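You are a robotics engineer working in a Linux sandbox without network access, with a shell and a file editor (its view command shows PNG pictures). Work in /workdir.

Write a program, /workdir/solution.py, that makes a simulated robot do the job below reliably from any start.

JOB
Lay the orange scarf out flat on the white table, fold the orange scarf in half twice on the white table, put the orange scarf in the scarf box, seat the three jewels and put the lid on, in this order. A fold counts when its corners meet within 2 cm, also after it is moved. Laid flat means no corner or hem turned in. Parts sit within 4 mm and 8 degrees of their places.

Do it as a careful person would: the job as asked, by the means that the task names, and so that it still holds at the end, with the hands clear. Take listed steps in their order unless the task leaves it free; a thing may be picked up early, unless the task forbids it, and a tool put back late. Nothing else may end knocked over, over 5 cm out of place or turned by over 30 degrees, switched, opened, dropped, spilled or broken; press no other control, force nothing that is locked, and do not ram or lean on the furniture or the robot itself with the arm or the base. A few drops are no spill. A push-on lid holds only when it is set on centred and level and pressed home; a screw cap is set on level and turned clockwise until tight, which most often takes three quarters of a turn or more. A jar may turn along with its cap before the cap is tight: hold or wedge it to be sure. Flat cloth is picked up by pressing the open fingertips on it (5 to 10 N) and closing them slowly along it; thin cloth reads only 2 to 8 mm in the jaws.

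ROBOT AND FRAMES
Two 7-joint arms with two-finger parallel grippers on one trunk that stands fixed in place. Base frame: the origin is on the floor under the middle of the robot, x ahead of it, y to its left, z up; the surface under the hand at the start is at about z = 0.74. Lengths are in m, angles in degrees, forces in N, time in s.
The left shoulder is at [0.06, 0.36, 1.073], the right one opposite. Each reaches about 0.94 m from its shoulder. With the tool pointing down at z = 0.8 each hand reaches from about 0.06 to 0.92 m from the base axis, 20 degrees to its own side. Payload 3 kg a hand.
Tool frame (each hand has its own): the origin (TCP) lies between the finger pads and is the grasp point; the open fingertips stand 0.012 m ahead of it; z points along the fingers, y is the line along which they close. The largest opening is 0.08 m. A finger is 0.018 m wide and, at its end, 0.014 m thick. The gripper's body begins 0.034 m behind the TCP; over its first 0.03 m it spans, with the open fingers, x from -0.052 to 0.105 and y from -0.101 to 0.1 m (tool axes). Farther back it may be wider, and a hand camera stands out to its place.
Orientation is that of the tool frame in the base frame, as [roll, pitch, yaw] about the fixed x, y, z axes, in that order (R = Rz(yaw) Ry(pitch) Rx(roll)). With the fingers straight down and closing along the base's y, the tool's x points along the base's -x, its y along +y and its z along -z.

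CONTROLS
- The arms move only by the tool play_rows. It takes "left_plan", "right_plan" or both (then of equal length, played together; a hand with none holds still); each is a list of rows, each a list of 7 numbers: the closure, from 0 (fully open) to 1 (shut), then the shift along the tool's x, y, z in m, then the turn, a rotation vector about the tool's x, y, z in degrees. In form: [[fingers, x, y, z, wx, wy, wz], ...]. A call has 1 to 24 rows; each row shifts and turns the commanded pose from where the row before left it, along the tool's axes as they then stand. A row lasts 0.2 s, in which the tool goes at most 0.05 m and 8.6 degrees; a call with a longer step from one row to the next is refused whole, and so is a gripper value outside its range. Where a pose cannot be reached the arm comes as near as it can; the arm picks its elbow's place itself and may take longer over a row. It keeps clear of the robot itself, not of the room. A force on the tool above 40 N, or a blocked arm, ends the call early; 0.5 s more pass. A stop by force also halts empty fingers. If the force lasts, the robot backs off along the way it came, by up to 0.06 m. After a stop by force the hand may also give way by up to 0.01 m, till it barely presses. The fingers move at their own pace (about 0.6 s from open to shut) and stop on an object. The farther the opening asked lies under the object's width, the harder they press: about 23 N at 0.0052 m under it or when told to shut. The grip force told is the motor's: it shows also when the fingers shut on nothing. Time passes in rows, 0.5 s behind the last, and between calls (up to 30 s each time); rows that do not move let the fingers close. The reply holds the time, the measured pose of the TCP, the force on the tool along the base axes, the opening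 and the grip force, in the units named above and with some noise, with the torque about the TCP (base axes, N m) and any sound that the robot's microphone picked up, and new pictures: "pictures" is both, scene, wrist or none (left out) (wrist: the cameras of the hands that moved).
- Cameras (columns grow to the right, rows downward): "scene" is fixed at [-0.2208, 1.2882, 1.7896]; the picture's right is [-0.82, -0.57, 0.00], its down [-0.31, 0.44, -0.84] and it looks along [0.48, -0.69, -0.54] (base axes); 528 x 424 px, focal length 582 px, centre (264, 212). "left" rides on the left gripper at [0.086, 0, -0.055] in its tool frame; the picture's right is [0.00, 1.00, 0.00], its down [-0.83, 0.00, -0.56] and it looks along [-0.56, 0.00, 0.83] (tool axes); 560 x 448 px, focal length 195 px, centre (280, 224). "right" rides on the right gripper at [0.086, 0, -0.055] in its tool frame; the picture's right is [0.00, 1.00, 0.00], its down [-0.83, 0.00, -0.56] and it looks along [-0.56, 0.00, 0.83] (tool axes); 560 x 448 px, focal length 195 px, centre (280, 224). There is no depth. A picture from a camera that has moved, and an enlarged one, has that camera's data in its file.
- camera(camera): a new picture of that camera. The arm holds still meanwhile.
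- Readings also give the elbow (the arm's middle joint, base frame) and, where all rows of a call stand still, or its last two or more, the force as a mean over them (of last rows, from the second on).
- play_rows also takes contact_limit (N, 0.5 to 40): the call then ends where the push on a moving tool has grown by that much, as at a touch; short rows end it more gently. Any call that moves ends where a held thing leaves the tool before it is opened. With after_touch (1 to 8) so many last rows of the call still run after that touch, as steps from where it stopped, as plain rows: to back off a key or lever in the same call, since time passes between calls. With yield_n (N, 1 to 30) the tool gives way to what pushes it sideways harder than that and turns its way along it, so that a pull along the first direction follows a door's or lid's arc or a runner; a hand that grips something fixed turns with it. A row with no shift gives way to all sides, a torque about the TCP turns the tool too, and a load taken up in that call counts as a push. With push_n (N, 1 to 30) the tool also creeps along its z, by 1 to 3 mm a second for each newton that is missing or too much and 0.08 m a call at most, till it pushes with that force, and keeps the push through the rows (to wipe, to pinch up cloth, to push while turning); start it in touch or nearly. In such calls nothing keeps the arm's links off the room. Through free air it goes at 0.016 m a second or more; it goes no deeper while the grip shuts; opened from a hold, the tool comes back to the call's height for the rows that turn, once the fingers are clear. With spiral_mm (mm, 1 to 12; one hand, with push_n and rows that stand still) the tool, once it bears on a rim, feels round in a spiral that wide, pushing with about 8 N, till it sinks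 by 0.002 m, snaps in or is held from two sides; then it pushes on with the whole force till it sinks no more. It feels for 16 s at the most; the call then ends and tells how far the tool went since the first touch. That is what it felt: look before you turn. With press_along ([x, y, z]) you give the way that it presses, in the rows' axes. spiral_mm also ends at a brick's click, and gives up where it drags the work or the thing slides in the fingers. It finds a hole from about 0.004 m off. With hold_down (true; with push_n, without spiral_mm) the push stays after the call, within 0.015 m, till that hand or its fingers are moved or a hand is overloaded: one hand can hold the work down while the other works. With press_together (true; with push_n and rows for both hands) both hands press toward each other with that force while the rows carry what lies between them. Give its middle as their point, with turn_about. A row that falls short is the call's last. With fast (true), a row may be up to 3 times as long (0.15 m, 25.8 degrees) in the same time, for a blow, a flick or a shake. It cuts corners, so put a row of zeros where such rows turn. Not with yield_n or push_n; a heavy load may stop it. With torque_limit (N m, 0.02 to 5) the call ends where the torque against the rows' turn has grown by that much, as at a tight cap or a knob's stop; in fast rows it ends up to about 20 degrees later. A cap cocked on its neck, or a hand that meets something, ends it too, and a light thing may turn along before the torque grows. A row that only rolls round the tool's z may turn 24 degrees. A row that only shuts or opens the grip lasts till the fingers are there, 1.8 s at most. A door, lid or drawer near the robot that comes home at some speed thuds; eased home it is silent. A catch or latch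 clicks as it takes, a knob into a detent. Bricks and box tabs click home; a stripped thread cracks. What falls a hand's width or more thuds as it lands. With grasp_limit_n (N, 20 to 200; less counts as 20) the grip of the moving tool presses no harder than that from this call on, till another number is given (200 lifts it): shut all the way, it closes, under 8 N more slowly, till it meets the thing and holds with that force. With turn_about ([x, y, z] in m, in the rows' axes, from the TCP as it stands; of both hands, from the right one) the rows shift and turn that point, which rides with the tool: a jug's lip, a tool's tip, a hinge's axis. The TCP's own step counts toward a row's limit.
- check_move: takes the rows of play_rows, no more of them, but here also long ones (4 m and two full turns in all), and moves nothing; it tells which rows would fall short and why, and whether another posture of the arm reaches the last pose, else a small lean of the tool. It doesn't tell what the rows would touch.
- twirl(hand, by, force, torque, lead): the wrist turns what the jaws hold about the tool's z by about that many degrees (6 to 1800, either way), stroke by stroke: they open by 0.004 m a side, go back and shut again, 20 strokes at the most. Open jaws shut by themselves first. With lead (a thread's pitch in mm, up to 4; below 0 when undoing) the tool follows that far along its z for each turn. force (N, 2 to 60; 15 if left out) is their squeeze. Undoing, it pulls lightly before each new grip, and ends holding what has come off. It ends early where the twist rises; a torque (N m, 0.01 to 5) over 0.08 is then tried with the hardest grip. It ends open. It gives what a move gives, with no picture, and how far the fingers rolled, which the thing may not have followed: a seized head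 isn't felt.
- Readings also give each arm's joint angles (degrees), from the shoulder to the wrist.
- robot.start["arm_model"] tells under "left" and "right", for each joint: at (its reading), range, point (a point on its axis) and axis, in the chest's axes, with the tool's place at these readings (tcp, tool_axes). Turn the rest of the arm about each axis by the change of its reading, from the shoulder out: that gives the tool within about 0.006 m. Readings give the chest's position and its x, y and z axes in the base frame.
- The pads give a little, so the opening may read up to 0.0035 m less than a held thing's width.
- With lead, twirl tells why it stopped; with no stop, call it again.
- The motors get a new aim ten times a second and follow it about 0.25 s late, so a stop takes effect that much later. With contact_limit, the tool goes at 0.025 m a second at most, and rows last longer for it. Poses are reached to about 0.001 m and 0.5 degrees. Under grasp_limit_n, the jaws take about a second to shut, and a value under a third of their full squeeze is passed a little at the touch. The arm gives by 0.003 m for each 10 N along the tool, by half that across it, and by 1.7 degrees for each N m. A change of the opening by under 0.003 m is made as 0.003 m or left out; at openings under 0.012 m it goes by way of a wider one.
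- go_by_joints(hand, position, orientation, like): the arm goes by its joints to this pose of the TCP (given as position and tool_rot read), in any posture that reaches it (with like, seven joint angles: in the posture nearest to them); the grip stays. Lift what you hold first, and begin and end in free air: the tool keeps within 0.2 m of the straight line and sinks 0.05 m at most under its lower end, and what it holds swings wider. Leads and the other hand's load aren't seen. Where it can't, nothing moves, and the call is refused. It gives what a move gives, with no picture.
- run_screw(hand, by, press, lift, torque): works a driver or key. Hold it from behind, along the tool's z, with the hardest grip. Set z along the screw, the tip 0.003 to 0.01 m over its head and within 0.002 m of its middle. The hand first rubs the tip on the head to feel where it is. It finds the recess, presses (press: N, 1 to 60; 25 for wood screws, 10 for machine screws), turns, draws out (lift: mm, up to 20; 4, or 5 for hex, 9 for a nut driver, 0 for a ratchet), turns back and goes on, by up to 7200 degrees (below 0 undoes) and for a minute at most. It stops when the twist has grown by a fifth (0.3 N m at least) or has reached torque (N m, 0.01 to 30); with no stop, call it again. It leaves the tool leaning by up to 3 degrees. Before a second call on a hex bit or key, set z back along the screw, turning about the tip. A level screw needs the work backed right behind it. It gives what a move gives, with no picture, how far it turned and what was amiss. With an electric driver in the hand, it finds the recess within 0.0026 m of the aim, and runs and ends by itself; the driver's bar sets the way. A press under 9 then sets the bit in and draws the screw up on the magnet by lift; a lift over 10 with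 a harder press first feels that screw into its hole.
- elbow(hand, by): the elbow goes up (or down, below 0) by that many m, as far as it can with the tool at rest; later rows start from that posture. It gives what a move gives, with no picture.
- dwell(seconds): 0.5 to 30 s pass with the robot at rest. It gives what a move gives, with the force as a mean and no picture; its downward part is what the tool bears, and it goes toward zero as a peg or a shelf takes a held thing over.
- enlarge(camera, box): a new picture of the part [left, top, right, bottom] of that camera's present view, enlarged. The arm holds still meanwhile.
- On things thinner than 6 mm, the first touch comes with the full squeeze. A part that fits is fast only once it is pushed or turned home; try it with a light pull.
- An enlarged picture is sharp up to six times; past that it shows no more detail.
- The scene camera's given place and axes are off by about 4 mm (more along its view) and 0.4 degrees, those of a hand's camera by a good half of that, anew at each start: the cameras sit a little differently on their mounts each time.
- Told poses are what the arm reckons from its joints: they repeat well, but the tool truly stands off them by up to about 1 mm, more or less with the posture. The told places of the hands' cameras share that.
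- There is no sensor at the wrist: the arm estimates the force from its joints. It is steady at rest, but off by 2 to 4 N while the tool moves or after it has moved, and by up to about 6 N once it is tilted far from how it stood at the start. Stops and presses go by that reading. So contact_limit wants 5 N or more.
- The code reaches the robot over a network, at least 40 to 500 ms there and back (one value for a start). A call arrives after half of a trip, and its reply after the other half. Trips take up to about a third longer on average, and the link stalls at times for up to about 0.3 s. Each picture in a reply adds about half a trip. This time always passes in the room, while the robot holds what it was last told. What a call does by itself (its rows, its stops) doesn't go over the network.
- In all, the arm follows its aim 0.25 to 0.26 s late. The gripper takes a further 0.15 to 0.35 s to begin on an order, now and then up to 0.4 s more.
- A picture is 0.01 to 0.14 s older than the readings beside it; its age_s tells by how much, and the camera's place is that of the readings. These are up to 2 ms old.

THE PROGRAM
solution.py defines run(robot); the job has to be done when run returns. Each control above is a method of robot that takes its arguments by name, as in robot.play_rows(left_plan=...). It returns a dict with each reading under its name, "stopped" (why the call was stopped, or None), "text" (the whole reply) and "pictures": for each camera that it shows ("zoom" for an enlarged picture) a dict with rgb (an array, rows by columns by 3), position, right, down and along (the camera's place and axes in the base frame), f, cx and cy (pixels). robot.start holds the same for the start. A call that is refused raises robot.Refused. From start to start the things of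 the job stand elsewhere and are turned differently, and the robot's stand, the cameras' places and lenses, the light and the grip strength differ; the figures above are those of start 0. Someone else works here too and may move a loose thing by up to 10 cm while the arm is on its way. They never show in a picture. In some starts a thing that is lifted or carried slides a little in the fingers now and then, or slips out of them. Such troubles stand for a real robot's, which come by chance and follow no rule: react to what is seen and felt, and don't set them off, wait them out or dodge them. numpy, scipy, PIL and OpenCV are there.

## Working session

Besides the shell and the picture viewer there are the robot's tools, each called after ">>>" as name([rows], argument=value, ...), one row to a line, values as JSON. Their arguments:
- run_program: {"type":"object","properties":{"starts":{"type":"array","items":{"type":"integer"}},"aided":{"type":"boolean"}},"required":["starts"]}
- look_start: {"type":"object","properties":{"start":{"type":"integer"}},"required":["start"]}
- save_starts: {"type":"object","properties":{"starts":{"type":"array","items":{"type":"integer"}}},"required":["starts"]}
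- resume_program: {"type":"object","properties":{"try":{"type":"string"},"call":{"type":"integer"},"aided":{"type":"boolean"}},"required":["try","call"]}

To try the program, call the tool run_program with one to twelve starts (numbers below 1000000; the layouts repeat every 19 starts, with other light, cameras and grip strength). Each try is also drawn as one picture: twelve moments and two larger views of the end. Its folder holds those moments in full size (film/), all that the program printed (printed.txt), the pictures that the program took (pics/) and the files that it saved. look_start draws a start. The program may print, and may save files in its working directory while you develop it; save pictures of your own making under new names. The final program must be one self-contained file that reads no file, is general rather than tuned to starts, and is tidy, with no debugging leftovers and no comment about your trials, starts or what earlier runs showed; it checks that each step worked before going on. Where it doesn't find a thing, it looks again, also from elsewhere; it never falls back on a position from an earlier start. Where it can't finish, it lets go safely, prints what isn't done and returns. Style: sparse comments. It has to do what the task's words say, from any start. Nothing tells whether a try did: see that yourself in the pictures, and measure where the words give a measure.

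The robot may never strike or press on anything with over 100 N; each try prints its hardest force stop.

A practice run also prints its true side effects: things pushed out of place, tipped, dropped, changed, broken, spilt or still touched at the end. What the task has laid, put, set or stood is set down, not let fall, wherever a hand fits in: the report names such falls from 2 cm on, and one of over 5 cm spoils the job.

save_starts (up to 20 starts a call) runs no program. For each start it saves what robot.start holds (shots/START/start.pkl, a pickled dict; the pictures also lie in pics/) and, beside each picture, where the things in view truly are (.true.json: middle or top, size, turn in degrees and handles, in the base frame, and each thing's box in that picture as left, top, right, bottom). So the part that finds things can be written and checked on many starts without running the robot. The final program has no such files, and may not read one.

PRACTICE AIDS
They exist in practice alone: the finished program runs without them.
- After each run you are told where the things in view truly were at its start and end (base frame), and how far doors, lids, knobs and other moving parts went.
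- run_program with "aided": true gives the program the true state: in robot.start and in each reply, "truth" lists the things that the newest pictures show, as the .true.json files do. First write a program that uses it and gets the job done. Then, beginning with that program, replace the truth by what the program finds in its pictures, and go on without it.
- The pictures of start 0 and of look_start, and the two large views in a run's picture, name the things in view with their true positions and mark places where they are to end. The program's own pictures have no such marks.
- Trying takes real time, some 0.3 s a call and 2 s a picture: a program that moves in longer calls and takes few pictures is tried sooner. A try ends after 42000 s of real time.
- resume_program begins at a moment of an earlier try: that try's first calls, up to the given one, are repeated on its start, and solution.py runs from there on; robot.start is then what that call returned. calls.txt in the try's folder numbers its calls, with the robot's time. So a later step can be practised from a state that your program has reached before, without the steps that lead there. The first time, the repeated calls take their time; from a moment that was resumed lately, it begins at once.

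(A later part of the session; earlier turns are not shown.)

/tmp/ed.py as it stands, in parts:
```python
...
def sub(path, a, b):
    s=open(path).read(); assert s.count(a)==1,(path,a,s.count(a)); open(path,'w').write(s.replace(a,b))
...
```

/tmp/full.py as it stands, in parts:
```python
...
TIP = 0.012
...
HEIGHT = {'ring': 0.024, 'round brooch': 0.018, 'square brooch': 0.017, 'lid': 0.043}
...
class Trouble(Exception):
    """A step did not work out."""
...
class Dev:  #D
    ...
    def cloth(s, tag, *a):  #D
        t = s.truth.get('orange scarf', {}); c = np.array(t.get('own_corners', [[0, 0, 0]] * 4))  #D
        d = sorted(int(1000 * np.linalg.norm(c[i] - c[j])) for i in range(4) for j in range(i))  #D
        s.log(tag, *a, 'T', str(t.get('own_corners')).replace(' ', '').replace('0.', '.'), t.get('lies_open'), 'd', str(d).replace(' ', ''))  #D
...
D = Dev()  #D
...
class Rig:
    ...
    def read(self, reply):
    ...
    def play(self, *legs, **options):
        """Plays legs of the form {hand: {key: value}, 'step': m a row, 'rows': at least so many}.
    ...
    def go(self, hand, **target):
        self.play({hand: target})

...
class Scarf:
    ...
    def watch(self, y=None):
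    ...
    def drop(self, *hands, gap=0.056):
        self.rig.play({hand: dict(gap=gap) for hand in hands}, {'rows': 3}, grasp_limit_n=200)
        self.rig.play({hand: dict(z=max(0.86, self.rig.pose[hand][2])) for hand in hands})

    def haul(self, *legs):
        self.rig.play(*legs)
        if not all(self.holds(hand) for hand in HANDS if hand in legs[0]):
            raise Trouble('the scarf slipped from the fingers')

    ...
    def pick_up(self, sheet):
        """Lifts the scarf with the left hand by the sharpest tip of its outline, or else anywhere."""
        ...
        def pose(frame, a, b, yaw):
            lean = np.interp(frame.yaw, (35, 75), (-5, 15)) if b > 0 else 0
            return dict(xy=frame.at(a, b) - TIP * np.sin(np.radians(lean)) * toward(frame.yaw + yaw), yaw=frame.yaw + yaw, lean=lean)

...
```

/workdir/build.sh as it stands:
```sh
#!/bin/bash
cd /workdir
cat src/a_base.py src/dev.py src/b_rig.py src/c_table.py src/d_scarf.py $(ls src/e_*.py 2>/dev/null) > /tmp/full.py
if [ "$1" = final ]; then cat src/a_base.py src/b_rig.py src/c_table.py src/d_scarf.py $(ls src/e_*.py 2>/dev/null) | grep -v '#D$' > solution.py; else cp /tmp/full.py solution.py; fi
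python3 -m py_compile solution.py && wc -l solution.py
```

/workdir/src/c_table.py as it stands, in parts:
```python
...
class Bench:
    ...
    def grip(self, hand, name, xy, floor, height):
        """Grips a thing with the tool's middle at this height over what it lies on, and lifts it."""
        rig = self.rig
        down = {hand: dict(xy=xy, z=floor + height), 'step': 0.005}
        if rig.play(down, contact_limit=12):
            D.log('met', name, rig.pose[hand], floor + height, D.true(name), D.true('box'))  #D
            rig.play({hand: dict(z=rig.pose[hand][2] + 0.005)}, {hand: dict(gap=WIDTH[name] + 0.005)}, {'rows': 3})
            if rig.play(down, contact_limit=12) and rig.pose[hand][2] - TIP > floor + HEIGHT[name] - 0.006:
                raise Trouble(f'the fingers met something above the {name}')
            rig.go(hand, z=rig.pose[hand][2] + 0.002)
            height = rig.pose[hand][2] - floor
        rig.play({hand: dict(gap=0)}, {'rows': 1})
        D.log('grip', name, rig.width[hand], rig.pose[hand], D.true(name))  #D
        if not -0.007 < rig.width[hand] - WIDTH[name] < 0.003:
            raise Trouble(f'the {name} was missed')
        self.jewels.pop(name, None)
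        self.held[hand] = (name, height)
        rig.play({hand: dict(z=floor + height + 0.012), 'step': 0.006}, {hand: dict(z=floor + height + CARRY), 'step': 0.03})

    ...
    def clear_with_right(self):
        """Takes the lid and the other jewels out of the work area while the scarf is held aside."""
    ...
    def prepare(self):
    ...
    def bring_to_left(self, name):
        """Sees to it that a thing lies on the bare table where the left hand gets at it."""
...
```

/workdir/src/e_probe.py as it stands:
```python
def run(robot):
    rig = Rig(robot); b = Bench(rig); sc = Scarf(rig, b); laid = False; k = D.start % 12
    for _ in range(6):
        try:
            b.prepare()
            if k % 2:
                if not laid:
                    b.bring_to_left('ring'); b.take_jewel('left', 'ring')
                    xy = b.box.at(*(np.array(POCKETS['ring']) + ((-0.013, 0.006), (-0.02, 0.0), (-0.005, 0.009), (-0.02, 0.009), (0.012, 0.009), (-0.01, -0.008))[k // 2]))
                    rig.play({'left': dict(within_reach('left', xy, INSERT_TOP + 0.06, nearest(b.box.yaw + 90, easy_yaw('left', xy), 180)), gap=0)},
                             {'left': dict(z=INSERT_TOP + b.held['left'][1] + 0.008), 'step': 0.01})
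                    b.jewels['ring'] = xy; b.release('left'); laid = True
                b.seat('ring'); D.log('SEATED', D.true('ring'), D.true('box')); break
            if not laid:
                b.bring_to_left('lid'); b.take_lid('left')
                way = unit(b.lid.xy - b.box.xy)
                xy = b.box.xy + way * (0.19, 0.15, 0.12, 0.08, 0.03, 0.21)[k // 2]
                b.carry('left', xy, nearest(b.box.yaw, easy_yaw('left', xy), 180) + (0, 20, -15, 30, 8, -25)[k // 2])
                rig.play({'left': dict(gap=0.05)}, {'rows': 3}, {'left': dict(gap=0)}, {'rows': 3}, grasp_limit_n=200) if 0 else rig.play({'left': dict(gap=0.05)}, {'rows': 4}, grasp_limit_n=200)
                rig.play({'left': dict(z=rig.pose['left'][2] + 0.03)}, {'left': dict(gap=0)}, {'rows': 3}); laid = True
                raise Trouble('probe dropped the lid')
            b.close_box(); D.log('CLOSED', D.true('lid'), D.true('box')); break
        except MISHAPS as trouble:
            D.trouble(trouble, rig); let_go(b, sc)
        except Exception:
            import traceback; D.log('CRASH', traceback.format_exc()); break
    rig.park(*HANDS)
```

>>> run_program(starts=[168,169,170,171,172,173,174,175,176,177,178,179], aided=true)

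```text
start 168: the program ran to its end; ended at 136 s after 64 calls; force stops 0; side effects: none; picture: runs/053_start168/film.png
truly, at the start (base frame, m): orange scarf middle [0.634, -0.006, 0.761], its own corners [[0.633, 0.096, 0.741], [0.718, 0.047, 0.741], [0.602, -0.068, 0.767], [0.615, 0.049, 0.759]], 21% lying open; white table top [0.685, -0.01, 0.74], turned 0.0 degrees; scarf box inside top [0.65, 0.323, 0.744], turned -58.0 degrees; scarf box middle [0.665, 0.299, 0.763], turned -148.0 degrees; scarf box lid middle [0.755, -0.36, 0.761], turned -44.0 degrees; scarf ring middle [0.529, -0.051, 0.752], turned -2.0 degrees; round brooch middle [0.509, -0.43, 0.749], turned -14.0 degrees; square brooch middle [0.46, -0.169, 0.749], turned -103.0 degrees
truly, at the end (base frame, m): orange scarf middle [0.634, -0.006, 0.761], its own corners [[0.633, 0.096, 0.741], [0.718, 0.047, 0.741], [0.602, -0.068, 0.767], [0.615, 0.049, 0.759]], 21% lying open; white table top [0.685, -0.01, 0.74], turned 0.0 degrees; scarf box inside top [0.65, 0.323, 0.744], turned -58.0 degrees; scarf box middle [0.665, 0.299, 0.763], turned -148.0 degrees; scarf box lid middle [0.755, -0.36, 0.761], turned -44.0 degrees; scarf ring middle [0.529, -0.051, 0.752], turned -2.0 degrees; round brooch middle [0.509, -0.43, 0.749], turned -14.0 degrees; square brooch middle [0.46, -0.169, 0.749], turned -103.0 degrees

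start 169: the program ran to its end; ended at 263 s after 115 calls; force stops 0; side effects: none; picture: runs/053_start169/film.png
truly, at the start (base frame, m): orange scarf middle [0.565, -0.026, 0.759], its own corners [[0.608, 0.077, 0.741], [0.654, -0.004, 0.741], [0.517, -0.048, 0.771], [0.578, 0.024, 0.774]], 20% lying open; white table top [0.685, -0.06, 0.74], turned 0.0 degrees; scarf box inside top [0.743, 0.292, 0.744], turned -71.0 degrees; scarf box middle [0.752, 0.266, 0.763], turned -161.0 degrees; scarf box lid middle [0.754, -0.402, 0.761], turned 89.0 degrees; scarf ring middle [0.487, -0.216, 0.752], turned 30.0 degrees; round brooch middle [0.511, -0.282, 0.749], turned -122.0 degrees; square brooch middle [0.496, -0.482, 0.749], turned 162.0 degrees
truly, at the end (base frame, m): orange scarf middle [0.565, -0.026, 0.759], its own corners [[0.608, 0.077, 0.741], [0.654, -0.004, 0.741], [0.517, -0.048, 0.771], [0.578, 0.024, 0.774]], 20% lying open; white table top [0.685, -0.06, 0.74], turned 0.0 degrees; scarf box inside top [0.742, 0.274, 0.744], turned -75.0 degrees; scarf box middle [0.749, 0.247, 0.763], turned -165.0 degrees; scarf box lid middle [0.754, -0.402, 0.761], turned 89.0 degrees; scarf ring middle [0.865, 0.157, 0.78], turned -9.0 degrees; round brooch middle [0.511, -0.282, 0.749], turned -122.0 degrees; square brooch middle [0.496, -0.482, 0.749], turned 162.0 degrees

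start 170: the program ran to its end; ended at 117 s after 64 calls; force stops 0; side effects: none; picture: runs/053_start170/film.png
truly, at the start (base frame, m): orange scarf middle [0.611, -0.062, 0.764], its own corners [[0.577, 0.056, 0.741], [0.673, 0.013, 0.741], [0.588, -0.11, 0.766], [0.572, -0.019, 0.774]], 18% lying open; white table top [0.635, -0.01, 0.74], turned 0.0 degrees; scarf box inside top [0.576, 0.335, 0.744], turned -112.0 degrees; scarf box middle [0.566, 0.309, 0.763], turned 158.0 degrees; scarf box lid middle [0.647, -0.459, 0.761], turned -71.0 degrees; scarf ring middle [0.466, -0.08, 0.752], turned 25.0 degrees; round brooch middle [0.532, -0.261, 0.749], turned 111.0 degrees; square brooch middle [0.449, -0.241, 0.749], turned -67.0 degrees; leaflet middle [1.001, -0.023, 0.923], turned -90.0 degrees
truly, at the end (base frame, m): orange scarf middle [0.611, -0.062, 0.764], its own corners [[0.577, 0.056, 0.741], [0.673, 0.013, 0.741], [0.588, -0.11, 0.766], [0.572, -0.019, 0.774]], 18% lying open; white table top [0.635, -0.01, 0.74], turned 0.0 degrees; scarf box inside top [0.576, 0.335, 0.744], turned -112.0 degrees; scarf box middle [0.566, 0.309, 0.763], turned 158.0 degrees; scarf box lid middle [0.647, -0.459, 0.761], turned -71.0 degrees; scarf ring middle [0.466, -0.08, 0.752], turned 25.0 degrees; round brooch middle [0.532, -0.261, 0.749], turned 111.0 degrees; square brooch middle [0.449, -0.241, 0.749], turned -67.0 degrees

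start 171: the program ran to its end; ended at 109 s after 65 calls; force stops 0; side effects: none; picture: runs/053_start171/film.png
truly, at the start (base frame, m): orange scarf middle [0.652, 0.003, 0.756], its own corners [[0.654, 0.109, 0.741], [0.726, 0.046, 0.741], [0.629, -0.033, 0.773], [0.673, 0.074, 0.767]], 25% lying open; white table top [0.685, 0.04, 0.74], turned 0.0 degrees; scarf box inside top [0.602, 0.358, 0.744], turned -65.0 degrees; scarf box middle [0.614, 0.333, 0.763], turned -155.0 degrees; scarf box lid middle [0.762, -0.361, 0.761], turned 109.0 degrees; scarf ring middle [0.499, -0.017, 0.752], turned -67.0 degrees; round brooch middle [0.484, -0.106, 0.749], turned -86.0 degrees; square brooch middle [0.507, -0.329, 0.749], turned 110.0 degrees
truly, at the end (base frame, m): orange scarf middle [0.652, 0.003, 0.756], its own corners [[0.654, 0.109, 0.741], [0.726, 0.046, 0.741], [0.629, -0.033, 0.773], [0.673, 0.074, 0.767]], 25% lying open; white table top [0.685, 0.04, 0.74], turned 0.0 degrees; scarf box inside top [0.603, 0.358, 0.744], turned -65.0 degrees; scarf box middle [0.615, 0.332, 0.763], turned -155.0 degrees; scarf box lid middle [0.762, -0.361, 0.761], turned 109.0 degrees; scarf ring middle [0.723, 0.263, 0.768], turned -101.0 degrees; round brooch middle [0.484, -0.106, 0.749], turned -86.0 degrees; square brooch middle [0.507, -0.329, 0.749], turned 110.0 degrees

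start 172: the program ran to its end; ended at 122 s after 64 calls; force stops 0; side effects: none; picture: runs/053_start172/film.png
truly, at the start (base frame, m): orange scarf middle [0.543, 0.06, 0.764], its own corners [[0.542, 0.173, 0.741], [0.622, 0.086, 0.741], [0.506, 0.031, 0.765], [0.564, 0.115, 0.782]], 19% lying open; white table top [0.635, 0.09, 0.74], turned 0.0 degrees; scarf box inside top [0.688, 0.38, 0.744], turned -8.0 degrees; scarf box middle [0.716, 0.376, 0.763], turned -98.0 degrees; scarf box lid middle [0.68, -0.291, 0.761], turned -72.0 degrees; scarf ring middle [0.416, 0.143, 0.752], turned 15.0 degrees; round brooch middle [0.462, -0.359, 0.749], turned -123.0 degrees; square brooch middle [0.429, 0.007, 0.749], turned 51.0 degrees
truly, at the end (base frame, m): orange scarf middle [0.543, 0.06, 0.764], its own corners [[0.542, 0.173, 0.741], [0.622, 0.086, 0.741], [0.506, 0.031, 0.765], [0.564, 0.115, 0.782]], 19% lying open; white table top [0.635, 0.09, 0.74], turned 0.0 degrees; scarf box inside top [0.688, 0.38, 0.744], turned -8.0 degrees; scarf box middle [0.716, 0.376, 0.763], turned -98.0 degrees; scarf box lid middle [0.68, -0.291, 0.761], turned -72.0 degrees; scarf ring middle [0.416, 0.143, 0.752], turned 15.0 degrees; round brooch middle [0.462, -0.359, 0.749], turned -123.0 degrees; square brooch middle [0.429, 0.007, 0.749], turned 51.0 degrees

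start 173: the program ran to its end; ended at 103 s after 62 calls; force stops 0; side effects: none; picture: runs/053_start173/film.png
truly, at the start (base frame, m): orange scarf middle [0.553, 0.088, 0.762], its own corners [[0.536, 0.191, 0.741], [0.618, 0.127, 0.741], [0.529, 0.06, 0.761], [0.563, 0.158, 0.783]], 20% lying open; white table top [0.635, 0.09, 0.74], turned 0.0 degrees; scarf box inside top [0.71, 0.357, 0.744], turned 139.0 degrees; scarf box middle [0.689, 0.376, 0.763], turned 49.0 degrees; scarf box lid middle [0.732, -0.268, 0.761], turned 92.0 degrees; scarf ring middle [0.54, -0.116, 0.752], turned -127.0 degrees; round brooch middle [0.49, -0.31, 0.749], turned -172.0 degrees; square brooch middle [0.463, -0.427, 0.749], turned 36.0 degrees
truly, at the end (base frame, m): orange scarf middle [0.553, 0.088, 0.762], its own corners [[0.536, 0.191, 0.741], [0.618, 0.127, 0.741], [0.529, 0.06, 0.761], [0.563, 0.158, 0.783]], 20% lying open; white table top [0.635, 0.09, 0.74], turned 0.0 degrees; scarf box inside top [0.71, 0.358, 0.744], turned 139.0 degrees; scarf box middle [0.688, 0.376, 0.763], turned 49.0 degrees; scarf box lid middle [0.732, -0.268, 0.761], turned 92.0 degrees; scarf ring middle [0.563, 0.395, 0.768], turned -145.0 degrees; round brooch middle [0.49, -0.31, 0.749], turned -172.0 degrees; square brooch middle [0.463, -0.427, 0.749], turned 36.0 degrees

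start 174: the program ran to its end; ended at 132 s after 64 calls; force stops 0; side effects: none; picture: runs/053_start174/film.png
truly, at the start (base frame, m): orange scarf middle [0.571, 0.078, 0.762], its own corners [[0.575, 0.215, 0.741], [0.647, 0.096, 0.741], [0.532, 0.054, 0.784], [0.6, 0.14, 0.762]], 20% lying open; white table top [0.635, 0.04, 0.74], turned 0.0 degrees; scarf box inside top [0.702, 0.424, 0.744], turned -102.0 degrees; scarf box middle [0.696, 0.397, 0.763], turned 168.0 degrees; scarf box lid middle [0.733, -0.389, 0.761], turned 85.0 degrees; scarf ring middle [0.629, -0.106, 0.752], turned -32.0 degrees; round brooch middle [0.599, -0.174, 0.749], turned -112.0 degrees; square brooch middle [0.44, -0.221, 0.749], turned -44.0 degrees
truly, at the end (base frame, m): orange scarf middle [0.571, 0.078, 0.762], its own corners [[0.575, 0.215, 0.741], [0.647, 0.096, 0.741], [0.532, 0.054, 0.784], [0.6, 0.14, 0.762]], 20% lying open; white table top [0.635, 0.04, 0.74], turned 0.0 degrees; scarf box inside top [0.702, 0.424, 0.744], turned -102.0 degrees; scarf box middle [0.696, 0.397, 0.763], turned 168.0 degrees; scarf box lid middle [0.733, -0.389, 0.761], turned 85.0 degrees; scarf ring middle [0.629, -0.106, 0.752], turned -32.0 degrees; round brooch middle [0.599, -0.174, 0.749], turned -112.0 degrees; square brooch middle [0.44, -0.221, 0.749], turned -44.0 degrees

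start 175: the program ran to its end; ended at 164 s after 78 calls; force stops 0; side effects: none; picture: runs/053_start175/film.png
truly, at the start (base frame, m): orange scarf middle [0.623, -0.068, 0.763], its own corners [[0.599, 0.03, 0.741], [0.697, -0.021, 0.741], [0.637, -0.115, 0.763], [0.63, -0.011, 0.787]], 21% lying open; white table top [0.635, -0.06, 0.74], turned 0.0 degrees; scarf box inside top [0.694, 0.276, 0.744], turned 84.0 degrees; scarf box middle [0.697, 0.304, 0.763], turned -6.0 degrees; scarf box lid middle [0.673, -0.494, 0.761], turned -119.0 degrees; scarf ring middle [0.643, -0.179, 0.752], turned -106.0 degrees; round brooch middle [0.414, -0.364, 0.749], turned -45.0 degrees; square brooch middle [0.525, -0.24, 0.749], turned -16.0 degrees
truly, at the end (base frame, m): orange scarf middle [0.623, -0.068, 0.763], its own corners [[0.599, 0.03, 0.741], [0.697, -0.021, 0.741], [0.637, -0.115, 0.763], [0.63, -0.011, 0.787]], 21% lying open; white table top [0.635, -0.06, 0.74], turned 0.0 degrees; scarf box inside top [0.694, 0.276, 0.744], turned 84.0 degrees; scarf box middle [0.697, 0.304, 0.763], turned -6.0 degrees; scarf box lid middle [0.673, -0.494, 0.761], turned -119.0 degrees; scarf ring middle [0.643, -0.179, 0.752], turned -106.0 degrees; round brooch middle [0.414, -0.364, 0.749], turned -45.0 degrees; square brooch middle [0.525, -0.24, 0.749], turned -16.0 degrees

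start 176: the program ran to its end; ended at 114 s after 64 calls; force stops 0; side effects: none; picture: runs/053_start176/film.png
truly, at the start (base frame, m): orange scarf middle [0.629, -0.106, 0.763], its own corners [[0.613, 0.015, 0.741], [0.693, -0.059, 0.746], [0.597, -0.141, 0.752], [0.646, -0.048, 0.783]], 21% lying open; white table top [0.685, -0.01, 0.74], turned 0.0 degrees; scarf box inside top [0.725, 0.383, 0.744], turned -68.0 degrees; scarf box middle [0.736, 0.357, 0.763], turned -158.0 degrees; scarf box lid middle [0.683, -0.386, 0.761], turned -25.0 degrees; scarf ring middle [0.479, -0.114, 0.752], turned 82.0 degrees; round brooch middle [0.454, -0.557, 0.749], turned -5.0 degrees; square brooch middle [0.468, -0.266, 0.749], turned 56.0 degrees
truly, at the end (base frame, m): orange scarf middle [0.629, -0.106, 0.763], its own corners [[0.613, 0.015, 0.741], [0.693, -0.059, 0.746], [0.597, -0.141, 0.752], [0.646, -0.048, 0.783]], 21% lying open; white table top [0.685, -0.01, 0.74], turned 0.0 degrees; scarf box inside top [0.725, 0.383, 0.744], turned -68.0 degrees; scarf box middle [0.736, 0.357, 0.763], turned -158.0 degrees; scarf box lid middle [0.683, -0.386, 0.761], turned -25.0 degrees; scarf ring middle [0.479, -0.114, 0.752], turned 82.0 degrees; round brooch middle [0.454, -0.557, 0.749], turned -5.0 degrees; square brooch middle [0.468, -0.266, 0.749], turned 56.0 degrees

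start 177: the program ran to its end; ended at 100 s after 57 calls; force stops 0; side effects: none; picture: runs/053_start177/film.png
truly, at the start (base frame, m): orange scarf middle [0.591, 0.027, 0.761], its own corners [[0.593, 0.132, 0.742], [0.668, 0.067, 0.741], [0.482, -0.017, 0.741], [0.601, 0.079, 0.789]], 21% lying open; white table top [0.635, 0.04, 0.74], turned 0.0 degrees; scarf box inside top [0.626, 0.367, 0.744], turned 91.0 degrees; scarf box middle [0.626, 0.395, 0.763], turned 1.0 degrees; scarf box lid middle [0.66, -0.38, 0.761], turned -145.0 degrees; scarf ring middle [0.507, 0.072, 0.752], turned -174.0 degrees; round brooch middle [0.579, -0.145, 0.749], turned 126.0 degrees; square brooch middle [0.471, -0.164, 0.749], turned -178.0 degrees
truly, at the end (base frame, m): orange scarf middle [0.591, 0.027, 0.761], its own corners [[0.593, 0.132, 0.742], [0.668, 0.067, 0.741], [0.482, -0.017, 0.741], [0.601, 0.079, 0.789]], 21% lying open; scarf box inside top [0.626, 0.367, 0.744], turned 91.0 degrees; scarf box middle [0.626, 0.395, 0.763], turned 1.0 degrees; scarf box lid middle [0.66, -0.38, 0.761], turned -145.0 degrees; scarf ring middle [0.557, 0.503, 0.768], turned 25.0 degrees; round brooch middle [0.579, -0.145, 0.749], turned 126.0 degrees; square brooch middle [0.471, -0.164, 0.749], turned -178.0 degrees

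start 178: the program ran to its end; ended at 122 s after 64 calls; force stops 0; side effects: none; picture: runs/053_start178/film.png
truly, at the start (base frame, m): orange scarf middle [0.616, 0.0, 0.763], its own corners [[0.624, 0.125, 0.741], [0.702, 0.049, 0.741], [0.566, -0.035, 0.75], [0.618, 0.042, 0.793]], 20% lying open; white table top [0.685, 0.04, 0.74], turned 0.0 degrees; scarf box inside top [0.66, 0.328, 0.744], turned 23.0 degrees; scarf box middle [0.686, 0.339, 0.763], turned -67.0 degrees; scarf box lid middle [0.763, -0.255, 0.761], turned 80.0 degrees; scarf ring middle [0.782, 0.023, 0.752], turned -125.0 degrees; round brooch middle [0.515, -0.177, 0.749], turned -75.0 degrees; square brooch middle [0.475, -0.343, 0.749], turned -76.0 degrees
truly, at the end (base frame, m): orange scarf middle [0.616, 0.0, 0.763], its own corners [[0.624, 0.125, 0.741], [0.702, 0.049, 0.741], [0.566, -0.035, 0.75], [0.618, 0.042, 0.793]], 20% lying open; white table top [0.685, 0.04, 0.74], turned 0.0 degrees; scarf box inside top [0.66, 0.328, 0.744], turned 23.0 degrees; scarf box middle [0.686, 0.339, 0.763], turned -67.0 degrees; scarf box lid middle [0.763, -0.255, 0.761], turned 80.0 degrees; scarf ring middle [0.782, 0.023, 0.752], turned -125.0 degrees; round brooch middle [0.515, -0.177, 0.749], turned -75.0 degrees; square brooch middle [0.475, -0.343, 0.749], turned -76.0 degrees

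start 179: the program ran to its end; ended at 129 s after 60 calls; force stops 0; side effects: none; picture: runs/053_start179/film.png
truly, at the start (base frame, m): orange scarf middle [0.64, 0.104, 0.762], its own corners [[0.628, 0.217, 0.741], [0.707, 0.137, 0.741], [0.609, 0.08, 0.776], [0.607, 0.17, 0.79]], 21% lying open; white table top [0.685, 0.14, 0.74], turned 0.0 degrees; scarf box inside top [0.708, 0.476, 0.744], turned -74.0 degrees; scarf box middle [0.716, 0.449, 0.763], turned -164.0 degrees; scarf box lid middle [0.675, -0.205, 0.761], turned -90.0 degrees; scarf ring middle [0.482, -0.028, 0.752], turned -168.0 degrees; round brooch middle [0.582, -0.357, 0.749], turned -178.0 degrees; square brooch middle [0.463, -0.232, 0.749], turned -35.0 degrees
truly, at the end (base frame, m): orange scarf middle [0.64, 0.104, 0.762], its own corners [[0.628, 0.217, 0.741], [0.707, 0.137, 0.741], [0.609, 0.08, 0.776], [0.607, 0.17, 0.79]], 21% lying open; white table top [0.685, 0.14, 0.74], turned 0.0 degrees; scarf box inside top [0.708, 0.475, 0.744], turned -74.0 degrees; scarf box middle [0.715, 0.448, 0.763], turned -164.0 degrees; scarf box lid middle [0.675, -0.205, 0.761], turned -90.0 degrees; scarf ring middle [0.811, 0.363, 0.768], turned 115.0 degrees; round brooch middle [0.582, -0.357, 0.749], turned -178.0 degrees; square brooch middle [0.463, -0.232, 0.749], turned -35.0 degrees
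```

```bash
cd /workdir; grep -h TROUBLE runs/053_start1{68,70}/log.txt | cut -c1-120 | sort | uniq | head -4; for s in 169 171 173 175 177 179; do echo == $s; grep -E "TROUBLE|met |grip ring|close ring|SEATED|CRASH|pressed" runs/053_start$s/log.txt | cut -c1-230; done
```

```text
   35|2 TROUBLE there is no free place for the lid ['run', 'bring_to_left', 'move'] {'left': [0.491, -0.08, 1.13, 0.301,
   43|2 TROUBLE there is no free place for the lid ['run', 'bring_to_left', 'move'] {'left': [0.538, -0.097, 1.128, -0.1
   49|2 TROUBLE there is no free place for the lid ['run', 'bring_to_left', 'move'] {'left': [0.502, 0.002, 1.251, 0.0, 
   58|2 TROUBLE there is no free place for the lid ['run', 'bring_to_left', 'move'] {'left': [0.498, 0.001, 1.251, -0.1,
== 169
   50|2 close ring [0.4862, -0.2151] 0.0 ([0.487, -0.216, 0.752], 30.0, 0)
   58|2 grip ring 0.0 [0.4871, -0.2147, 0.7648, -68.7, 0.1, 0.0] ([0.56, -0.218, 0.752], 27.0, 0)
   58|2 TROUBLE the ring was missed ['run', 'take_jewel', 'grip_jewel', 'grip'] {'left': [0.487, -0.215, 0.765, -68.7, 0.1, 0.0], 'right': [0.36, -0.601, 1.049, 0.199, 0.1, -0.4]} {'left': 0.0, 'right': 0.0801}
   82|3 close ring [0.5591, -0.2174] 0.0 ([0.56, -0.218, 0.752], 27.0, 0)
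   90|3 grip ring 0.0273 [0.5595, -0.2171, 0.7656, -63.8998, -0.1, -0.1] ([0.56, -0.218, 0.752], 27.0, 0)
  101|3 close ring [0.873, 0.1807] 0.0 ([0.873, 0.181, 0.78], -6.0, 0)
  108|4 met ring [0.8737, 0.1805, 0.8015, -27.6037, 15.631, 3.5635] 0.784 ([0.874, 0.181, 0.78], -6.0, 0) ([0.753, 0.265, 0.763], -161.0, 0)
  112|4 TROUBLE the fingers met something above the ring ['run', 'seat', 'bring_to_left', 'move', 'take_jewel', 'grip_jewel', 'grip'] {'left': [0.874, 0.18, 0.801, -27.61, 15.531, 3.565], 'right': [0.36, -0.599, 1.05, 0.0, 0.1, 0.
  136|5 close ring [0.8712, 0.175] 0.0 ([0.872, 0.176, 0.78], -7.0, 0)
  143|5 met ring [0.8717, 0.1752, 0.8017, -27.9497, 15.6344, 3.7561] 0.784 ([0.873, 0.176, 0.78], -7.0, 0) ([0.753, 0.261, 0.763], -162.0, 0)
  147|5 TROUBLE the fingers met something above the ring ['run', 'seat', 'bring_to_left', 'move', 'take_jewel', 'grip_jewel', 'grip'] {'left': [0.872, 0.175, 0.801, -27.891, 15.831, 3.56], 'right': [0.361, -0.599, 1.051, 0.0, 0.1,
  169|6 close ring [0.8698, 0.1705] 0.0 ([0.87, 0.171, 0.78], -8.0, 0)
  176|6 met ring [0.8703, 0.171, 0.8017, -27.7362, 15.4358, 3.8562] 0.784 ([0.871, 0.171, 0.78], -8.0, 0) ([0.752, 0.258, 0.763], -163.0, 0)
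  180|6 TROUBLE the fingers met something above the ring ['run', 'seat', 'bring_to_left', 'move', 'take_jewel', 'grip_jewel', 'grip'] {'left': [0.87, 0.17, 0.801, -27.683, 15.533, 3.662], 'right': [0.36, -0.601, 1.051, 0.0, 0.1, 0
  210|7 close ring [0.8683, 0.1658] 0.0 ([0.869, 0.167, 0.78], -8.0, 0)
  216|7 met ring [0.8689, 0.1657, 0.8017, -28.6563, 15.5342, 3.758] 0.784 ([0.869, 0.166, 0.78], -8.0, 0) ([0.751, 0.254, 0.763], -164.0, 0)
  220|7 TROUBLE the fingers met something above the ring ['run', 'seat', 'bring_to_left', 'move', 'take_jewel', 'grip_jewel', 'grip'] {'left': [0.869, 0.166, 0.801, -28.71, 15.531, 3.565], 'right': [0.359, -0.6, 1.05, 0.0, 0.1, 0.
  243|8 close ring [0.8662, 0.1615] 0.0 ([0.867, 0.162, 0.78], -8.0, 0)
  250|9 met ring [0.8674, 0.1617, 0.8017, -29.1227, 15.6362, 3.8524] 0.784 ([0.867, 0.162, 0.78], -8.0, 0) ([0.751, 0.251, 0.763], -164.0, 0)
  254|9 TROUBLE the fingers met something above the ring ['run', 'seat', 'bring_to_left', 'move', 'take_jewel', 'grip_jewel', 'grip'] {'left': [0.867, 0.161, 0.801, -28.916, 15.736, 3.851], 'right': [0.36, -0.6, 1.05, 0.0, 0.1, 0.
== 171
   46|2 close ring [0.498, -0.0176] 0.0 ([0.499, -0.017, 0.752], -67.0, 0)
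   50|2 grip ring 0.027 [0.4977, -0.0176, 0.7653, -55.4, 0.1, 0.0] ([0.498, -0.017, 0.752], -67.0, 0)
   59|3 close ring [0.7404, 0.2698] 0.0 ([0.74, 0.271, 0.78], -77.0, 0)
   62|3 met ring [0.7403, 0.2692, 0.7985, -7.8, 0.1, 0.0] 0.784 ([0.741, 0.27, 0.78], -77.0, 0) ([0.614, 0.333, 0.763], -155.0, 0)
   68|3 grip ring 0.0252 [0.7401, 0.27, 0.7997, -7.2, 0.1, 0.0] ([0.742, 0.27, 0.78], -76.0, 0)
   82|4 close ring [0.497, 0.1595] 0.0 ([0.497, 0.16, 0.752], -76.0, 0)
   88|4 grip ring 0.0272 [0.4974, 0.1592, 0.7657, -39.6997, -0.1, -0.2] ([0.497, 0.16, 0.752], -76.0, 0)
  104|5 pressed ring 0.0004 ([0.723, 0.263, 0.768], -101.0, 0) ([0.615, 0.332, 0.763], -155.0, 0)
  104|5 SEATED ([0.723, 0.263, 0.768], -101.0, 0) ([0.615, 0.332, 0.763], -155.0, 0)
== 173
   41|1 close ring [0.5404, -0.1159] 0.0 ([0.54, -0.116, 0.752], -127.0, 0)
   46|2 grip ring 0.0255 [0.5411, -0.1159, 0.7647, -59.4998, 0.1, 0.1] ([0.541, -0.116, 0.752], -127.0, 0)
   55|2 close ring [0.5647, 0.3946] 0.0 ([0.565, 0.395, 0.773], -113.0, 44)
   59|2 met ring [0.5648, 0.3946, 0.7964, 0.0, 0.2, 0.0] 0.784 ([0.564, 0.396, 0.773], -112.0, 44) ([0.688, 0.376, 0.763], 49.0, 0)
   65|2 grip ring 0.0255 [0.5644, 0.3949, 0.7861, 0.0, 0.2, 0.0] ([0.564, 0.395, 0.774], -106.0, 44)
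   77|3 close ring [0.4259, 0.3985] 0.0 ([0.427, 0.398, 0.752], -112.0, 0)
   78|3 close ring [0.4268, 0.3987] 0.0 ([0.427, 0.398, 0.752], -112.0, 0)
   84|3 grip ring 0.0265 [0.4268, 0.399, 0.7658, -9.0014, -0.4, 0.2] ([0.427, 0.399, 0.752], -112.0, 0)
  100|4 pressed ring -0.0002 ([0.563, 0.395, 0.768], -145.0, 0) ([0.688, 0.376, 0.763], 49.0, 0)
  100|4 SEATED ([0.563, 0.395, 0.768], -145.0, 0) ([0.688, 0.376, 0.763], 49.0, 0)
== 175
   49|2 TROUBLE the ring was not found ['run', 'bring_to_left', 'search_box'] {'left': [0.701, 0.302, 0.998, -6.9, 0.0, -0.6], 'right': [0.36, -0.6, 1.049, 0.1, 0.0, 0.1]} {'left': 0.0801, 'right': 0.0801}
   69|3 TROUBLE the ring was not found ['run', 'bring_to_left', 'search_box'] {'left': [0.698, 0.302, 0.999, -6.499, -0.1, -0.3], 'right': [0.361, -0.599, 1.05, 0.1, 0.0, 0.1]} {'left': 0.0801, 'right': 0.0801}
   90|4 TROUBLE the ring was not found ['run', 'bring_to_left', 'search_box'] {'left': [0.698, 0.303, 1.0, -6.2, 0.0, 0.2], 'right': [0.36, -0.598, 1.05, -0.3, 0.1, 0.1]} {'left': 0.0801, 'right': 0.0801}
  110|4 TROUBLE the ring was not found ['run', 'bring_to_left', 'search_box'] {'left': [0.696, 0.303, 1.0, -6.0, 0.1, -0.1], 'right': [0.36, -0.599, 1.049, 0.1, 0.1, -0.1]} {'left': 0.0801, 'right': 0.0801}
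  135|5 TROUBLE the ring was not found ['run', 'bring_to_left', 'search_box'] {'left': [0.697, 0.306, 1.0, -6.101, -0.1, 0.4], 'right': [0.359, -0.599, 1.05, 0.1, 0.1, -0.2]} {'left': 0.0801, 'right': 0.0801}
  155|6 TROUBLE the ring was not found ['run', 'bring_to_left', 'search_box'] {'left': [0.698, 0.306, 0.999, -6.0, -0.2, -0.1], 'right': [0.36, -0.599, 1.051, -0.0, 0.1, -0.1]} {'left': 0.0801, 'right': 0.0801}
== 177
   39|2 close ring [0.5079, 0.0716] 0.0 ([0.507, 0.072, 0.752], -174.0, 0)
   45|2 grip ring 0.0272 [0.5084, 0.0719, 0.7644, -32.6005, -0.3, 0.1] ([0.507, 0.073, 0.752], -175.0, 1)
   54|2 close ring [0.5677, 0.5113] 45.0 ([0.568, 0.513, 0.78], 129.0, 0)
   59|3 grip ring 0.0277 [0.5675, 0.5104, 0.7836, -88.4, 0.0, 0.0] ([0.567, 0.513, 0.78], 129.0, 0)
   74|3 close ring [0.4528, 0.5796] 0.0 ([0.452, 0.579, 0.752], 129.0, 0)
   79|3 grip ring 0.0257 [0.4529, 0.5798, 0.7645, 14.1, -0.1, 0.0] ([0.452, 0.58, 0.752], 128.0, 0)
   97|4 pressed ring 0.0003 ([0.557, 0.503, 0.768], 25.0, 0) ([0.626, 0.395, 0.763], 1.0, 0)
   97|4 SEATED ([0.557, 0.503, 0.768], 25.0, 0) ([0.626, 0.395, 0.763], 1.0, 0)
== 179
   50|2 close ring [0.4814, -0.0291] 0.0 ([0.482, -0.028, 0.752], -168.0, 0)
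   57|2 grip ring 0.0256 [0.4819, -0.029, 0.765, -57.3998, 0.1, 0.1] ([0.483, -0.028, 0.752], -168.0, 0)
   67|3 close ring [0.8189, 0.3725] 0.0 ([0.82, 0.374, 0.78], 175.0, 0)
   73|3 met ring [0.8194, 0.3725, 0.7982, -14.1003, 0.1, -0.2] 0.784 ([0.82, 0.374, 0.78], 175.0, 0) ([0.716, 0.449, 0.763], -164.0, 0)
   80|3 grip ring 0.0276 [0.8191, 0.3732, 0.7858, -14.1, 0.0, -0.2] ([0.82, 0.374, 0.78], 175.0, 0)
   99|4 close ring [0.4984, 0.3731] 0.0 ([0.499, 0.374, 0.752], 175.0, 0)
  105|4 grip ring 0.0272 [0.4985, 0.3732, 0.7647, -13.2993, -0.2, -0.2] ([0.499, 0.374, 0.752], 175.0, 0)
  125|5 pressed ring 0.0002 ([0.811, 0.363, 0.768], 115.0, 0) ([0.715, 0.448, 0.763], -164.0, 0)
  125|5 SEATED ([0.811, 0.363, 0.768], 115.0, 0) ([0.715, 0.448, 0.763], -164.0, 0)
```

```bash
cd /workdir; cat > /tmp/ed4.py <<'E'
exec(open('/tmp/ed.py').read().split("sub(S,")[0])
sub(C,'''            if rig.play(down, contact_limit=12) and rig.pose[hand][2] - TIP > floor + HEIGHT[name] - 0.006:
                raise Trouble(f'the fingers met something above the {name}')
            rig.go(hand, z=rig.pose[hand][2] + 0.002)
            height = rig.pose[hand][2] - floor
''','''            if rig.play(down, contact_limit=12) and rig.pose[hand][2] - TIP > floor + HEIGHT[name] - 0.002:
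                raise Trouble(f'the fingers met something above the {name}')
            height = rig.pose[hand][2] - floor
''')
sub(C,'''        """Grips a thing with the tool's middle at this height over what it lies on, and lifts it."""
''','''        """Grips a thing with the tool's middle at this height over what it lies on, and lifts it.

        Fingers that land on something beside it come down again with a narrower gap, as far as they get.
        """
''')
P='src/e_probe.py'
sub(P,"k = D.start % 12\n","k = 1 if D.start == 169 else D.start % 6 * 2; away = False\n")
sub(P,'''            if not laid:
                b.bring_to_left('lid')''','''            if not away:
                sc.lane = b.work.xy[1]; sc.pick_up(sc.watch(b.cloth[:, 1].mean()))
                sc.haul({'left': dict(xy=(b.edge + 0.17, 0.45), z=1.36)}); b.clear_with_right()
                y = b.table.xy[1] + 0.56
                sc.haul({'left': dict(xy=(b.edge + 0.1, y), z=1.25)}, {'left': dict(z=0.8)}); sc.drop('left'); away = True; b.prepare()
            if not laid:
                b.bring_to_left('lid')''')
sub(P,"for _ in range(6):","for _ in range(4 if k == 1 else 5):")
E
python3 /tmp/ed4.py; ./build.sh
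```

```text
1733 solution.py
```

>>> run_program(starts=[169,168,170,171,175,178,179,186], aided=true)

```text
start 169: the program ran to its end; ended at 130 s after 59 calls; force stops 0; side effects: none; picture: runs/054_start169/film.png
truly, at the start (base frame, m): orange scarf middle [0.565, -0.026, 0.759], its own corners [[0.608, 0.077, 0.741], [0.654, -0.004, 0.741], [0.517, -0.048, 0.771], [0.578, 0.024, 0.774]], 20% lying open; white table top [0.685, -0.06, 0.74], turned 0.0 degrees; scarf box inside top [0.743, 0.292, 0.744], turned -71.0 degrees; scarf box middle [0.752, 0.266, 0.763], turned -161.0 degrees; scarf box lid middle [0.754, -0.402, 0.761], turned 89.0 degrees; scarf ring middle [0.487, -0.216, 0.752], turned 30.0 degrees; round brooch middle [0.511, -0.282, 0.749], turned -122.0 degrees; square brooch middle [0.496, -0.482, 0.749], turned 162.0 degrees
truly, at the end (base frame, m): orange scarf middle [0.565, -0.026, 0.759], its own corners [[0.608, 0.077, 0.741], [0.654, -0.004, 0.741], [0.517, -0.048, 0.771], [0.578, 0.024, 0.774]], 20% lying open; white table top [0.685, -0.06, 0.74], turned 0.0 degrees; scarf box inside top [0.748, 0.287, 0.744], turned -71.0 degrees; scarf box middle [0.757, 0.261, 0.763], turned -161.0 degrees; scarf box lid middle [0.754, -0.402, 0.761], turned 89.0 degrees; scarf ring middle [0.857, 0.181, 0.768], turned 40.0 degrees; round brooch middle [0.511, -0.282, 0.749], turned -122.0 degrees; square brooch middle [0.496, -0.482, 0.749], turned 162.0 degrees

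start 168: the program ran to its end; ended at 342 s after 166 calls; force stops 2, the hardest at 40 N; side effects: none; picture: runs/054_start168/film.png
truly, at the start (base frame, m): orange scarf middle [0.634, -0.006, 0.761], its own corners [[0.633, 0.096, 0.741], [0.718, 0.047, 0.741], [0.602, -0.068, 0.767], [0.615, 0.049, 0.759]], 21% lying open; white table top [0.685, -0.01, 0.74], turned 0.0 degrees; scarf box inside top [0.65, 0.323, 0.744], turned -58.0 degrees; scarf box middle [0.665, 0.299, 0.763], turned -148.0 degrees; scarf box lid middle [0.755, -0.36, 0.761], turned -44.0 degrees; scarf ring middle [0.529, -0.051, 0.752], turned -2.0 degrees; round brooch middle [0.509, -0.43, 0.749], turned -14.0 degrees; square brooch middle [0.46, -0.169, 0.749], turned -103.0 degrees
truly, at the end (base frame, m): orange scarf middle [0.539, 0.554, 0.758], its own corners [[0.533, 0.621, 0.741], [0.536, 0.652, 0.738], [0.553, 0.573, 0.794], [0.534, 0.47, 0.741]], 19% lying open; white table top [0.685, -0.01, 0.74], turned 0.0 degrees; scarf box inside top [0.651, 0.322, 0.744], turned -58.0 degrees; scarf box middle [0.665, 0.299, 0.763], turned -148.0 degrees; scarf box lid middle [0.666, 0.298, 0.789], turned -148.0 degrees; scarf ring middle [0.495, -0.528, 0.752], turned -2.0 degrees; round brooch middle [0.509, -0.43, 0.749], turned -14.0 degrees; square brooch middle [0.494, 0.178, 0.749], turned -104.0 degrees

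start 170: the program ran to its end; ended at 301 s after 171 calls; force stops 0; side effects: none; picture: runs/054_start170/film.png
truly, at the start (base frame, m): orange scarf middle [0.611, -0.062, 0.764], its own corners [[0.577, 0.056, 0.741], [0.673, 0.013, 0.741], [0.588, -0.11, 0.766], [0.572, -0.019, 0.774]], 18% lying open; white table top [0.635, -0.01, 0.74], turned 0.0 degrees; scarf box inside top [0.576, 0.335, 0.744], turned -112.0 degrees; scarf box middle [0.566, 0.309, 0.763], turned 158.0 degrees; scarf box lid middle [0.647, -0.459, 0.761], turned -71.0 degrees; scarf ring middle [0.466, -0.08, 0.752], turned 25.0 degrees; round brooch middle [0.532, -0.261, 0.749], turned 111.0 degrees; square brooch middle [0.449, -0.241, 0.749], turned -67.0 degrees; leaflet middle [1.001, -0.023, 0.923], turned -90.0 degrees
truly, at the end (base frame, m): orange scarf middle [0.477, 0.522, 0.76], its own corners [[0.458, 0.583, 0.742], [0.484, 0.552, 0.74], [0.438, 0.513, 0.741], [0.459, 0.604, 0.742]], 18% lying open; white table top [0.635, -0.01, 0.74], turned 0.0 degrees; scarf box inside top [0.576, 0.335, 0.744], turned -112.0 degrees; scarf box middle [0.566, 0.309, 0.763], turned 158.0 degrees; scarf box lid middle [0.56, 0.186, 0.799], turned -37.0 degrees; scarf ring middle [0.446, -0.536, 0.752], turned 22.0 degrees; round brooch middle [0.532, -0.261, 0.749], turned 111.0 degrees; square brooch middle [0.449, -0.241, 0.749], turned -67.0 degrees

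start 171: the program ran to its end; ended at 285 s after 156 calls; force stops 1, the hardest at 40 N; side effects: none; picture: runs/054_start171/film.png
truly, at the start (base frame, m): orange scarf middle [0.652, 0.003, 0.756], its own corners [[0.654, 0.109, 0.741], [0.726, 0.046, 0.741], [0.629, -0.033, 0.773], [0.673, 0.074, 0.767]], 25% lying open; white table top [0.685, 0.04, 0.74], turned 0.0 degrees; scarf box inside top [0.602, 0.358, 0.744], turned -65.0 degrees; scarf box middle [0.614, 0.333, 0.763], turned -155.0 degrees; scarf box lid middle [0.762, -0.361, 0.761], turned 109.0 degrees; scarf ring middle [0.499, -0.017, 0.752], turned -67.0 degrees; round brooch middle [0.484, -0.106, 0.749], turned -86.0 degrees; square brooch middle [0.507, -0.329, 0.749], turned 110.0 degrees
truly, at the end (base frame, m): orange scarf middle [0.541, 0.616, 0.764], its own corners [[0.501, 0.607, 0.74], [0.578, 0.595, 0.741], [0.508, 0.55, 0.765], [0.571, 0.605, 0.74]], 15% lying open; white table top [0.685, 0.04, 0.74], turned 0.0 degrees; scarf box inside top [0.602, 0.358, 0.744], turned -65.0 degrees; scarf box middle [0.614, 0.333, 0.763], turned -155.0 degrees; scarf box lid middle [0.614, 0.332, 0.789], turned 25.0 degrees; scarf ring middle [0.512, -0.514, 0.752], turned -57.0 degrees; round brooch middle [0.497, -0.425, 0.749], turned -86.0 degrees; square brooch middle [0.507, -0.329, 0.749], turned 110.0 degrees

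start 175: the program ran to its end; ended at 301 s after 136 calls; force stops 0; side effects: none; picture: runs/054_start175/film.png
truly, at the start (base frame, m): orange scarf middle [0.623, -0.068, 0.763], its own corners [[0.599, 0.03, 0.741], [0.697, -0.021, 0.741], [0.637, -0.115, 0.763], [0.63, -0.011, 0.787]], 21% lying open; white table top [0.635, -0.06, 0.74], turned 0.0 degrees; scarf box inside top [0.694, 0.276, 0.744], turned 84.0 degrees; scarf box middle [0.697, 0.304, 0.763], turned -6.0 degrees; scarf box lid middle [0.673, -0.494, 0.761], turned -119.0 degrees; scarf ring middle [0.643, -0.179, 0.752], turned -106.0 degrees; round brooch middle [0.414, -0.364, 0.749], turned -45.0 degrees; square brooch middle [0.525, -0.24, 0.749], turned -16.0 degrees
truly, at the end (base frame, m): orange scarf middle [0.487, 0.478, 0.758], its own corners [[0.488, 0.479, 0.785], [0.464, 0.524, 0.74], [0.443, 0.498, 0.741], [0.452, 0.493, 0.742]], 16% lying open; white table top [0.635, -0.06, 0.74], turned 0.0 degrees; scarf box inside top [0.695, 0.276, 0.744], turned 84.0 degrees; scarf box middle [0.698, 0.304, 0.763], turned -6.0 degrees; scarf box lid middle [0.697, 0.304, 0.789], turned 173.0 degrees; scarf ring middle [0.512, -0.347, 0.752], turned -106.0 degrees; round brooch middle [0.414, -0.364, 0.749], turned -45.0 degrees; square brooch middle [0.451, -0.453, 0.749], turned -16.0 degrees

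start 178: the program ran to its end; ended at 290 s after 159 calls; force stops 0; side effects: none; picture: runs/054_start178/film.png
truly, at the start (base frame, m): orange scarf middle [0.616, 0.0, 0.763], its own corners [[0.624, 0.125, 0.741], [0.702, 0.049, 0.741], [0.566, -0.035, 0.75], [0.618, 0.042, 0.793]], 20% lying open; white table top [0.685, 0.04, 0.74], turned 0.0 degrees; scarf box inside top [0.66, 0.328, 0.744], turned 23.0 degrees; scarf box middle [0.686, 0.339, 0.763], turned -67.0 degrees; scarf box lid middle [0.763, -0.255, 0.761], turned 80.0 degrees; scarf ring middle [0.782, 0.023, 0.752], turned -125.0 degrees; round brooch middle [0.515, -0.177, 0.749], turned -75.0 degrees; square brooch middle [0.475, -0.343, 0.749], turned -76.0 degrees
truly, at the end (base frame, m): orange scarf middle [0.54, 0.635, 0.763], its own corners [[0.586, 0.683, 0.741], [0.58, 0.584, 0.741], [0.519, 0.648, 0.775], [0.475, 0.623, 0.751]], 15% lying open; white table top [0.685, 0.04, 0.74], turned 0.0 degrees; scarf box inside top [0.661, 0.328, 0.744], turned 23.0 degrees; scarf box middle [0.686, 0.339, 0.763], turned -67.0 degrees; scarf box lid middle [0.686, 0.339, 0.789], turned -67.0 degrees; scarf ring middle [0.497, -0.425, 0.752], turned -112.0 degrees; round brooch middle [0.556, -0.32, 0.749], turned -74.0 degrees; square brooch middle [0.475, -0.343, 0.749], turned -76.0 degrees

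start 179: the program ran to its end; ended at 294 s after 135 calls; force stops 1, the hardest at 40 N; side effects: none; picture: runs/054_start179/film.png
truly, at the start (base frame, m): orange scarf middle [0.64, 0.104, 0.762], its own corners [[0.628, 0.217, 0.741], [0.707, 0.137, 0.741], [0.609, 0.08, 0.776], [0.607, 0.17, 0.79]], 21% lying open; white table top [0.685, 0.14, 0.74], turned 0.0 degrees; scarf box inside top [0.708, 0.476, 0.744], turned -74.0 degrees; scarf box middle [0.716, 0.449, 0.763], turned -164.0 degrees; scarf box lid middle [0.675, -0.205, 0.761], turned -90.0 degrees; scarf ring middle [0.482, -0.028, 0.752], turned -168.0 degrees; round brooch middle [0.582, -0.357, 0.749], turned -178.0 degrees; square brooch middle [0.463, -0.232, 0.749], turned -35.0 degrees
truly, at the end (base frame, m): orange scarf middle [0.49, 0.715, 0.755], its own corners [[0.543, 0.68, 0.741], [0.49, 0.641, 0.747], [0.52, 0.756, 0.78], [0.458, 0.775, 0.741]], 22% lying open; white table top [0.685, 0.14, 0.74], turned 0.0 degrees; scarf box inside top [0.708, 0.475, 0.744], turned -73.0 degrees; scarf box middle [0.716, 0.448, 0.763], turned -163.0 degrees; scarf box lid middle [0.716, 0.447, 0.789], turned -163.0 degrees; scarf ring middle [0.497, -0.316, 0.752], turned -168.0 degrees; round brooch middle [0.582, -0.357, 0.749], turned -178.0 degrees; square brooch middle [0.463, -0.232, 0.749], turned -35.0 degrees

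start 186: the program ran to its end; ended at 311 s after 146 calls; force stops 1, the hardest at 40 N; side effects: none; picture: runs/054_start186/film.png
truly, at the start (base frame, m): orange scarf middle [0.566, 0.05, 0.763], its own corners [[0.574, 0.175, 0.741], [0.652, 0.099, 0.741], [0.516, 0.015, 0.75], [0.568, 0.092, 0.793]], 20% lying open; white table top [0.635, 0.09, 0.74], turned 0.0 degrees; scarf box inside top [0.652, 0.372, 0.744], turned -157.0 degrees; scarf box middle [0.626, 0.361, 0.763], turned 113.0 degrees; scarf box lid middle [0.661, -0.229, 0.761], turned 97.0 degrees; scarf ring middle [0.412, -0.158, 0.752], turned -131.0 degrees; round brooch middle [0.507, -0.418, 0.749], turned -106.0 degrees; square brooch middle [0.44, -0.063, 0.749], turned -128.0 degrees
truly, at the end (base frame, m): orange scarf middle [0.5, 0.663, 0.759], its own corners [[0.492, 0.707, 0.74], [0.536, 0.66, 0.743], [0.465, 0.675, 0.757], [0.532, 0.746, 0.725]], 18% lying open; white table top [0.635, 0.09, 0.74], turned 0.0 degrees; scarf box inside top [0.652, 0.373, 0.744], turned -157.0 degrees; scarf box middle [0.626, 0.362, 0.763], turned 113.0 degrees; scarf box lid middle [0.626, 0.362, 0.789], turned -67.0 degrees; scarf ring middle [0.445, -0.486, 0.752], turned -131.0 degrees; round brooch middle [0.507, -0.418, 0.749], turned -106.0 degrees; square brooch middle [0.445, -0.306, 0.749], turned -128.0 degrees
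```

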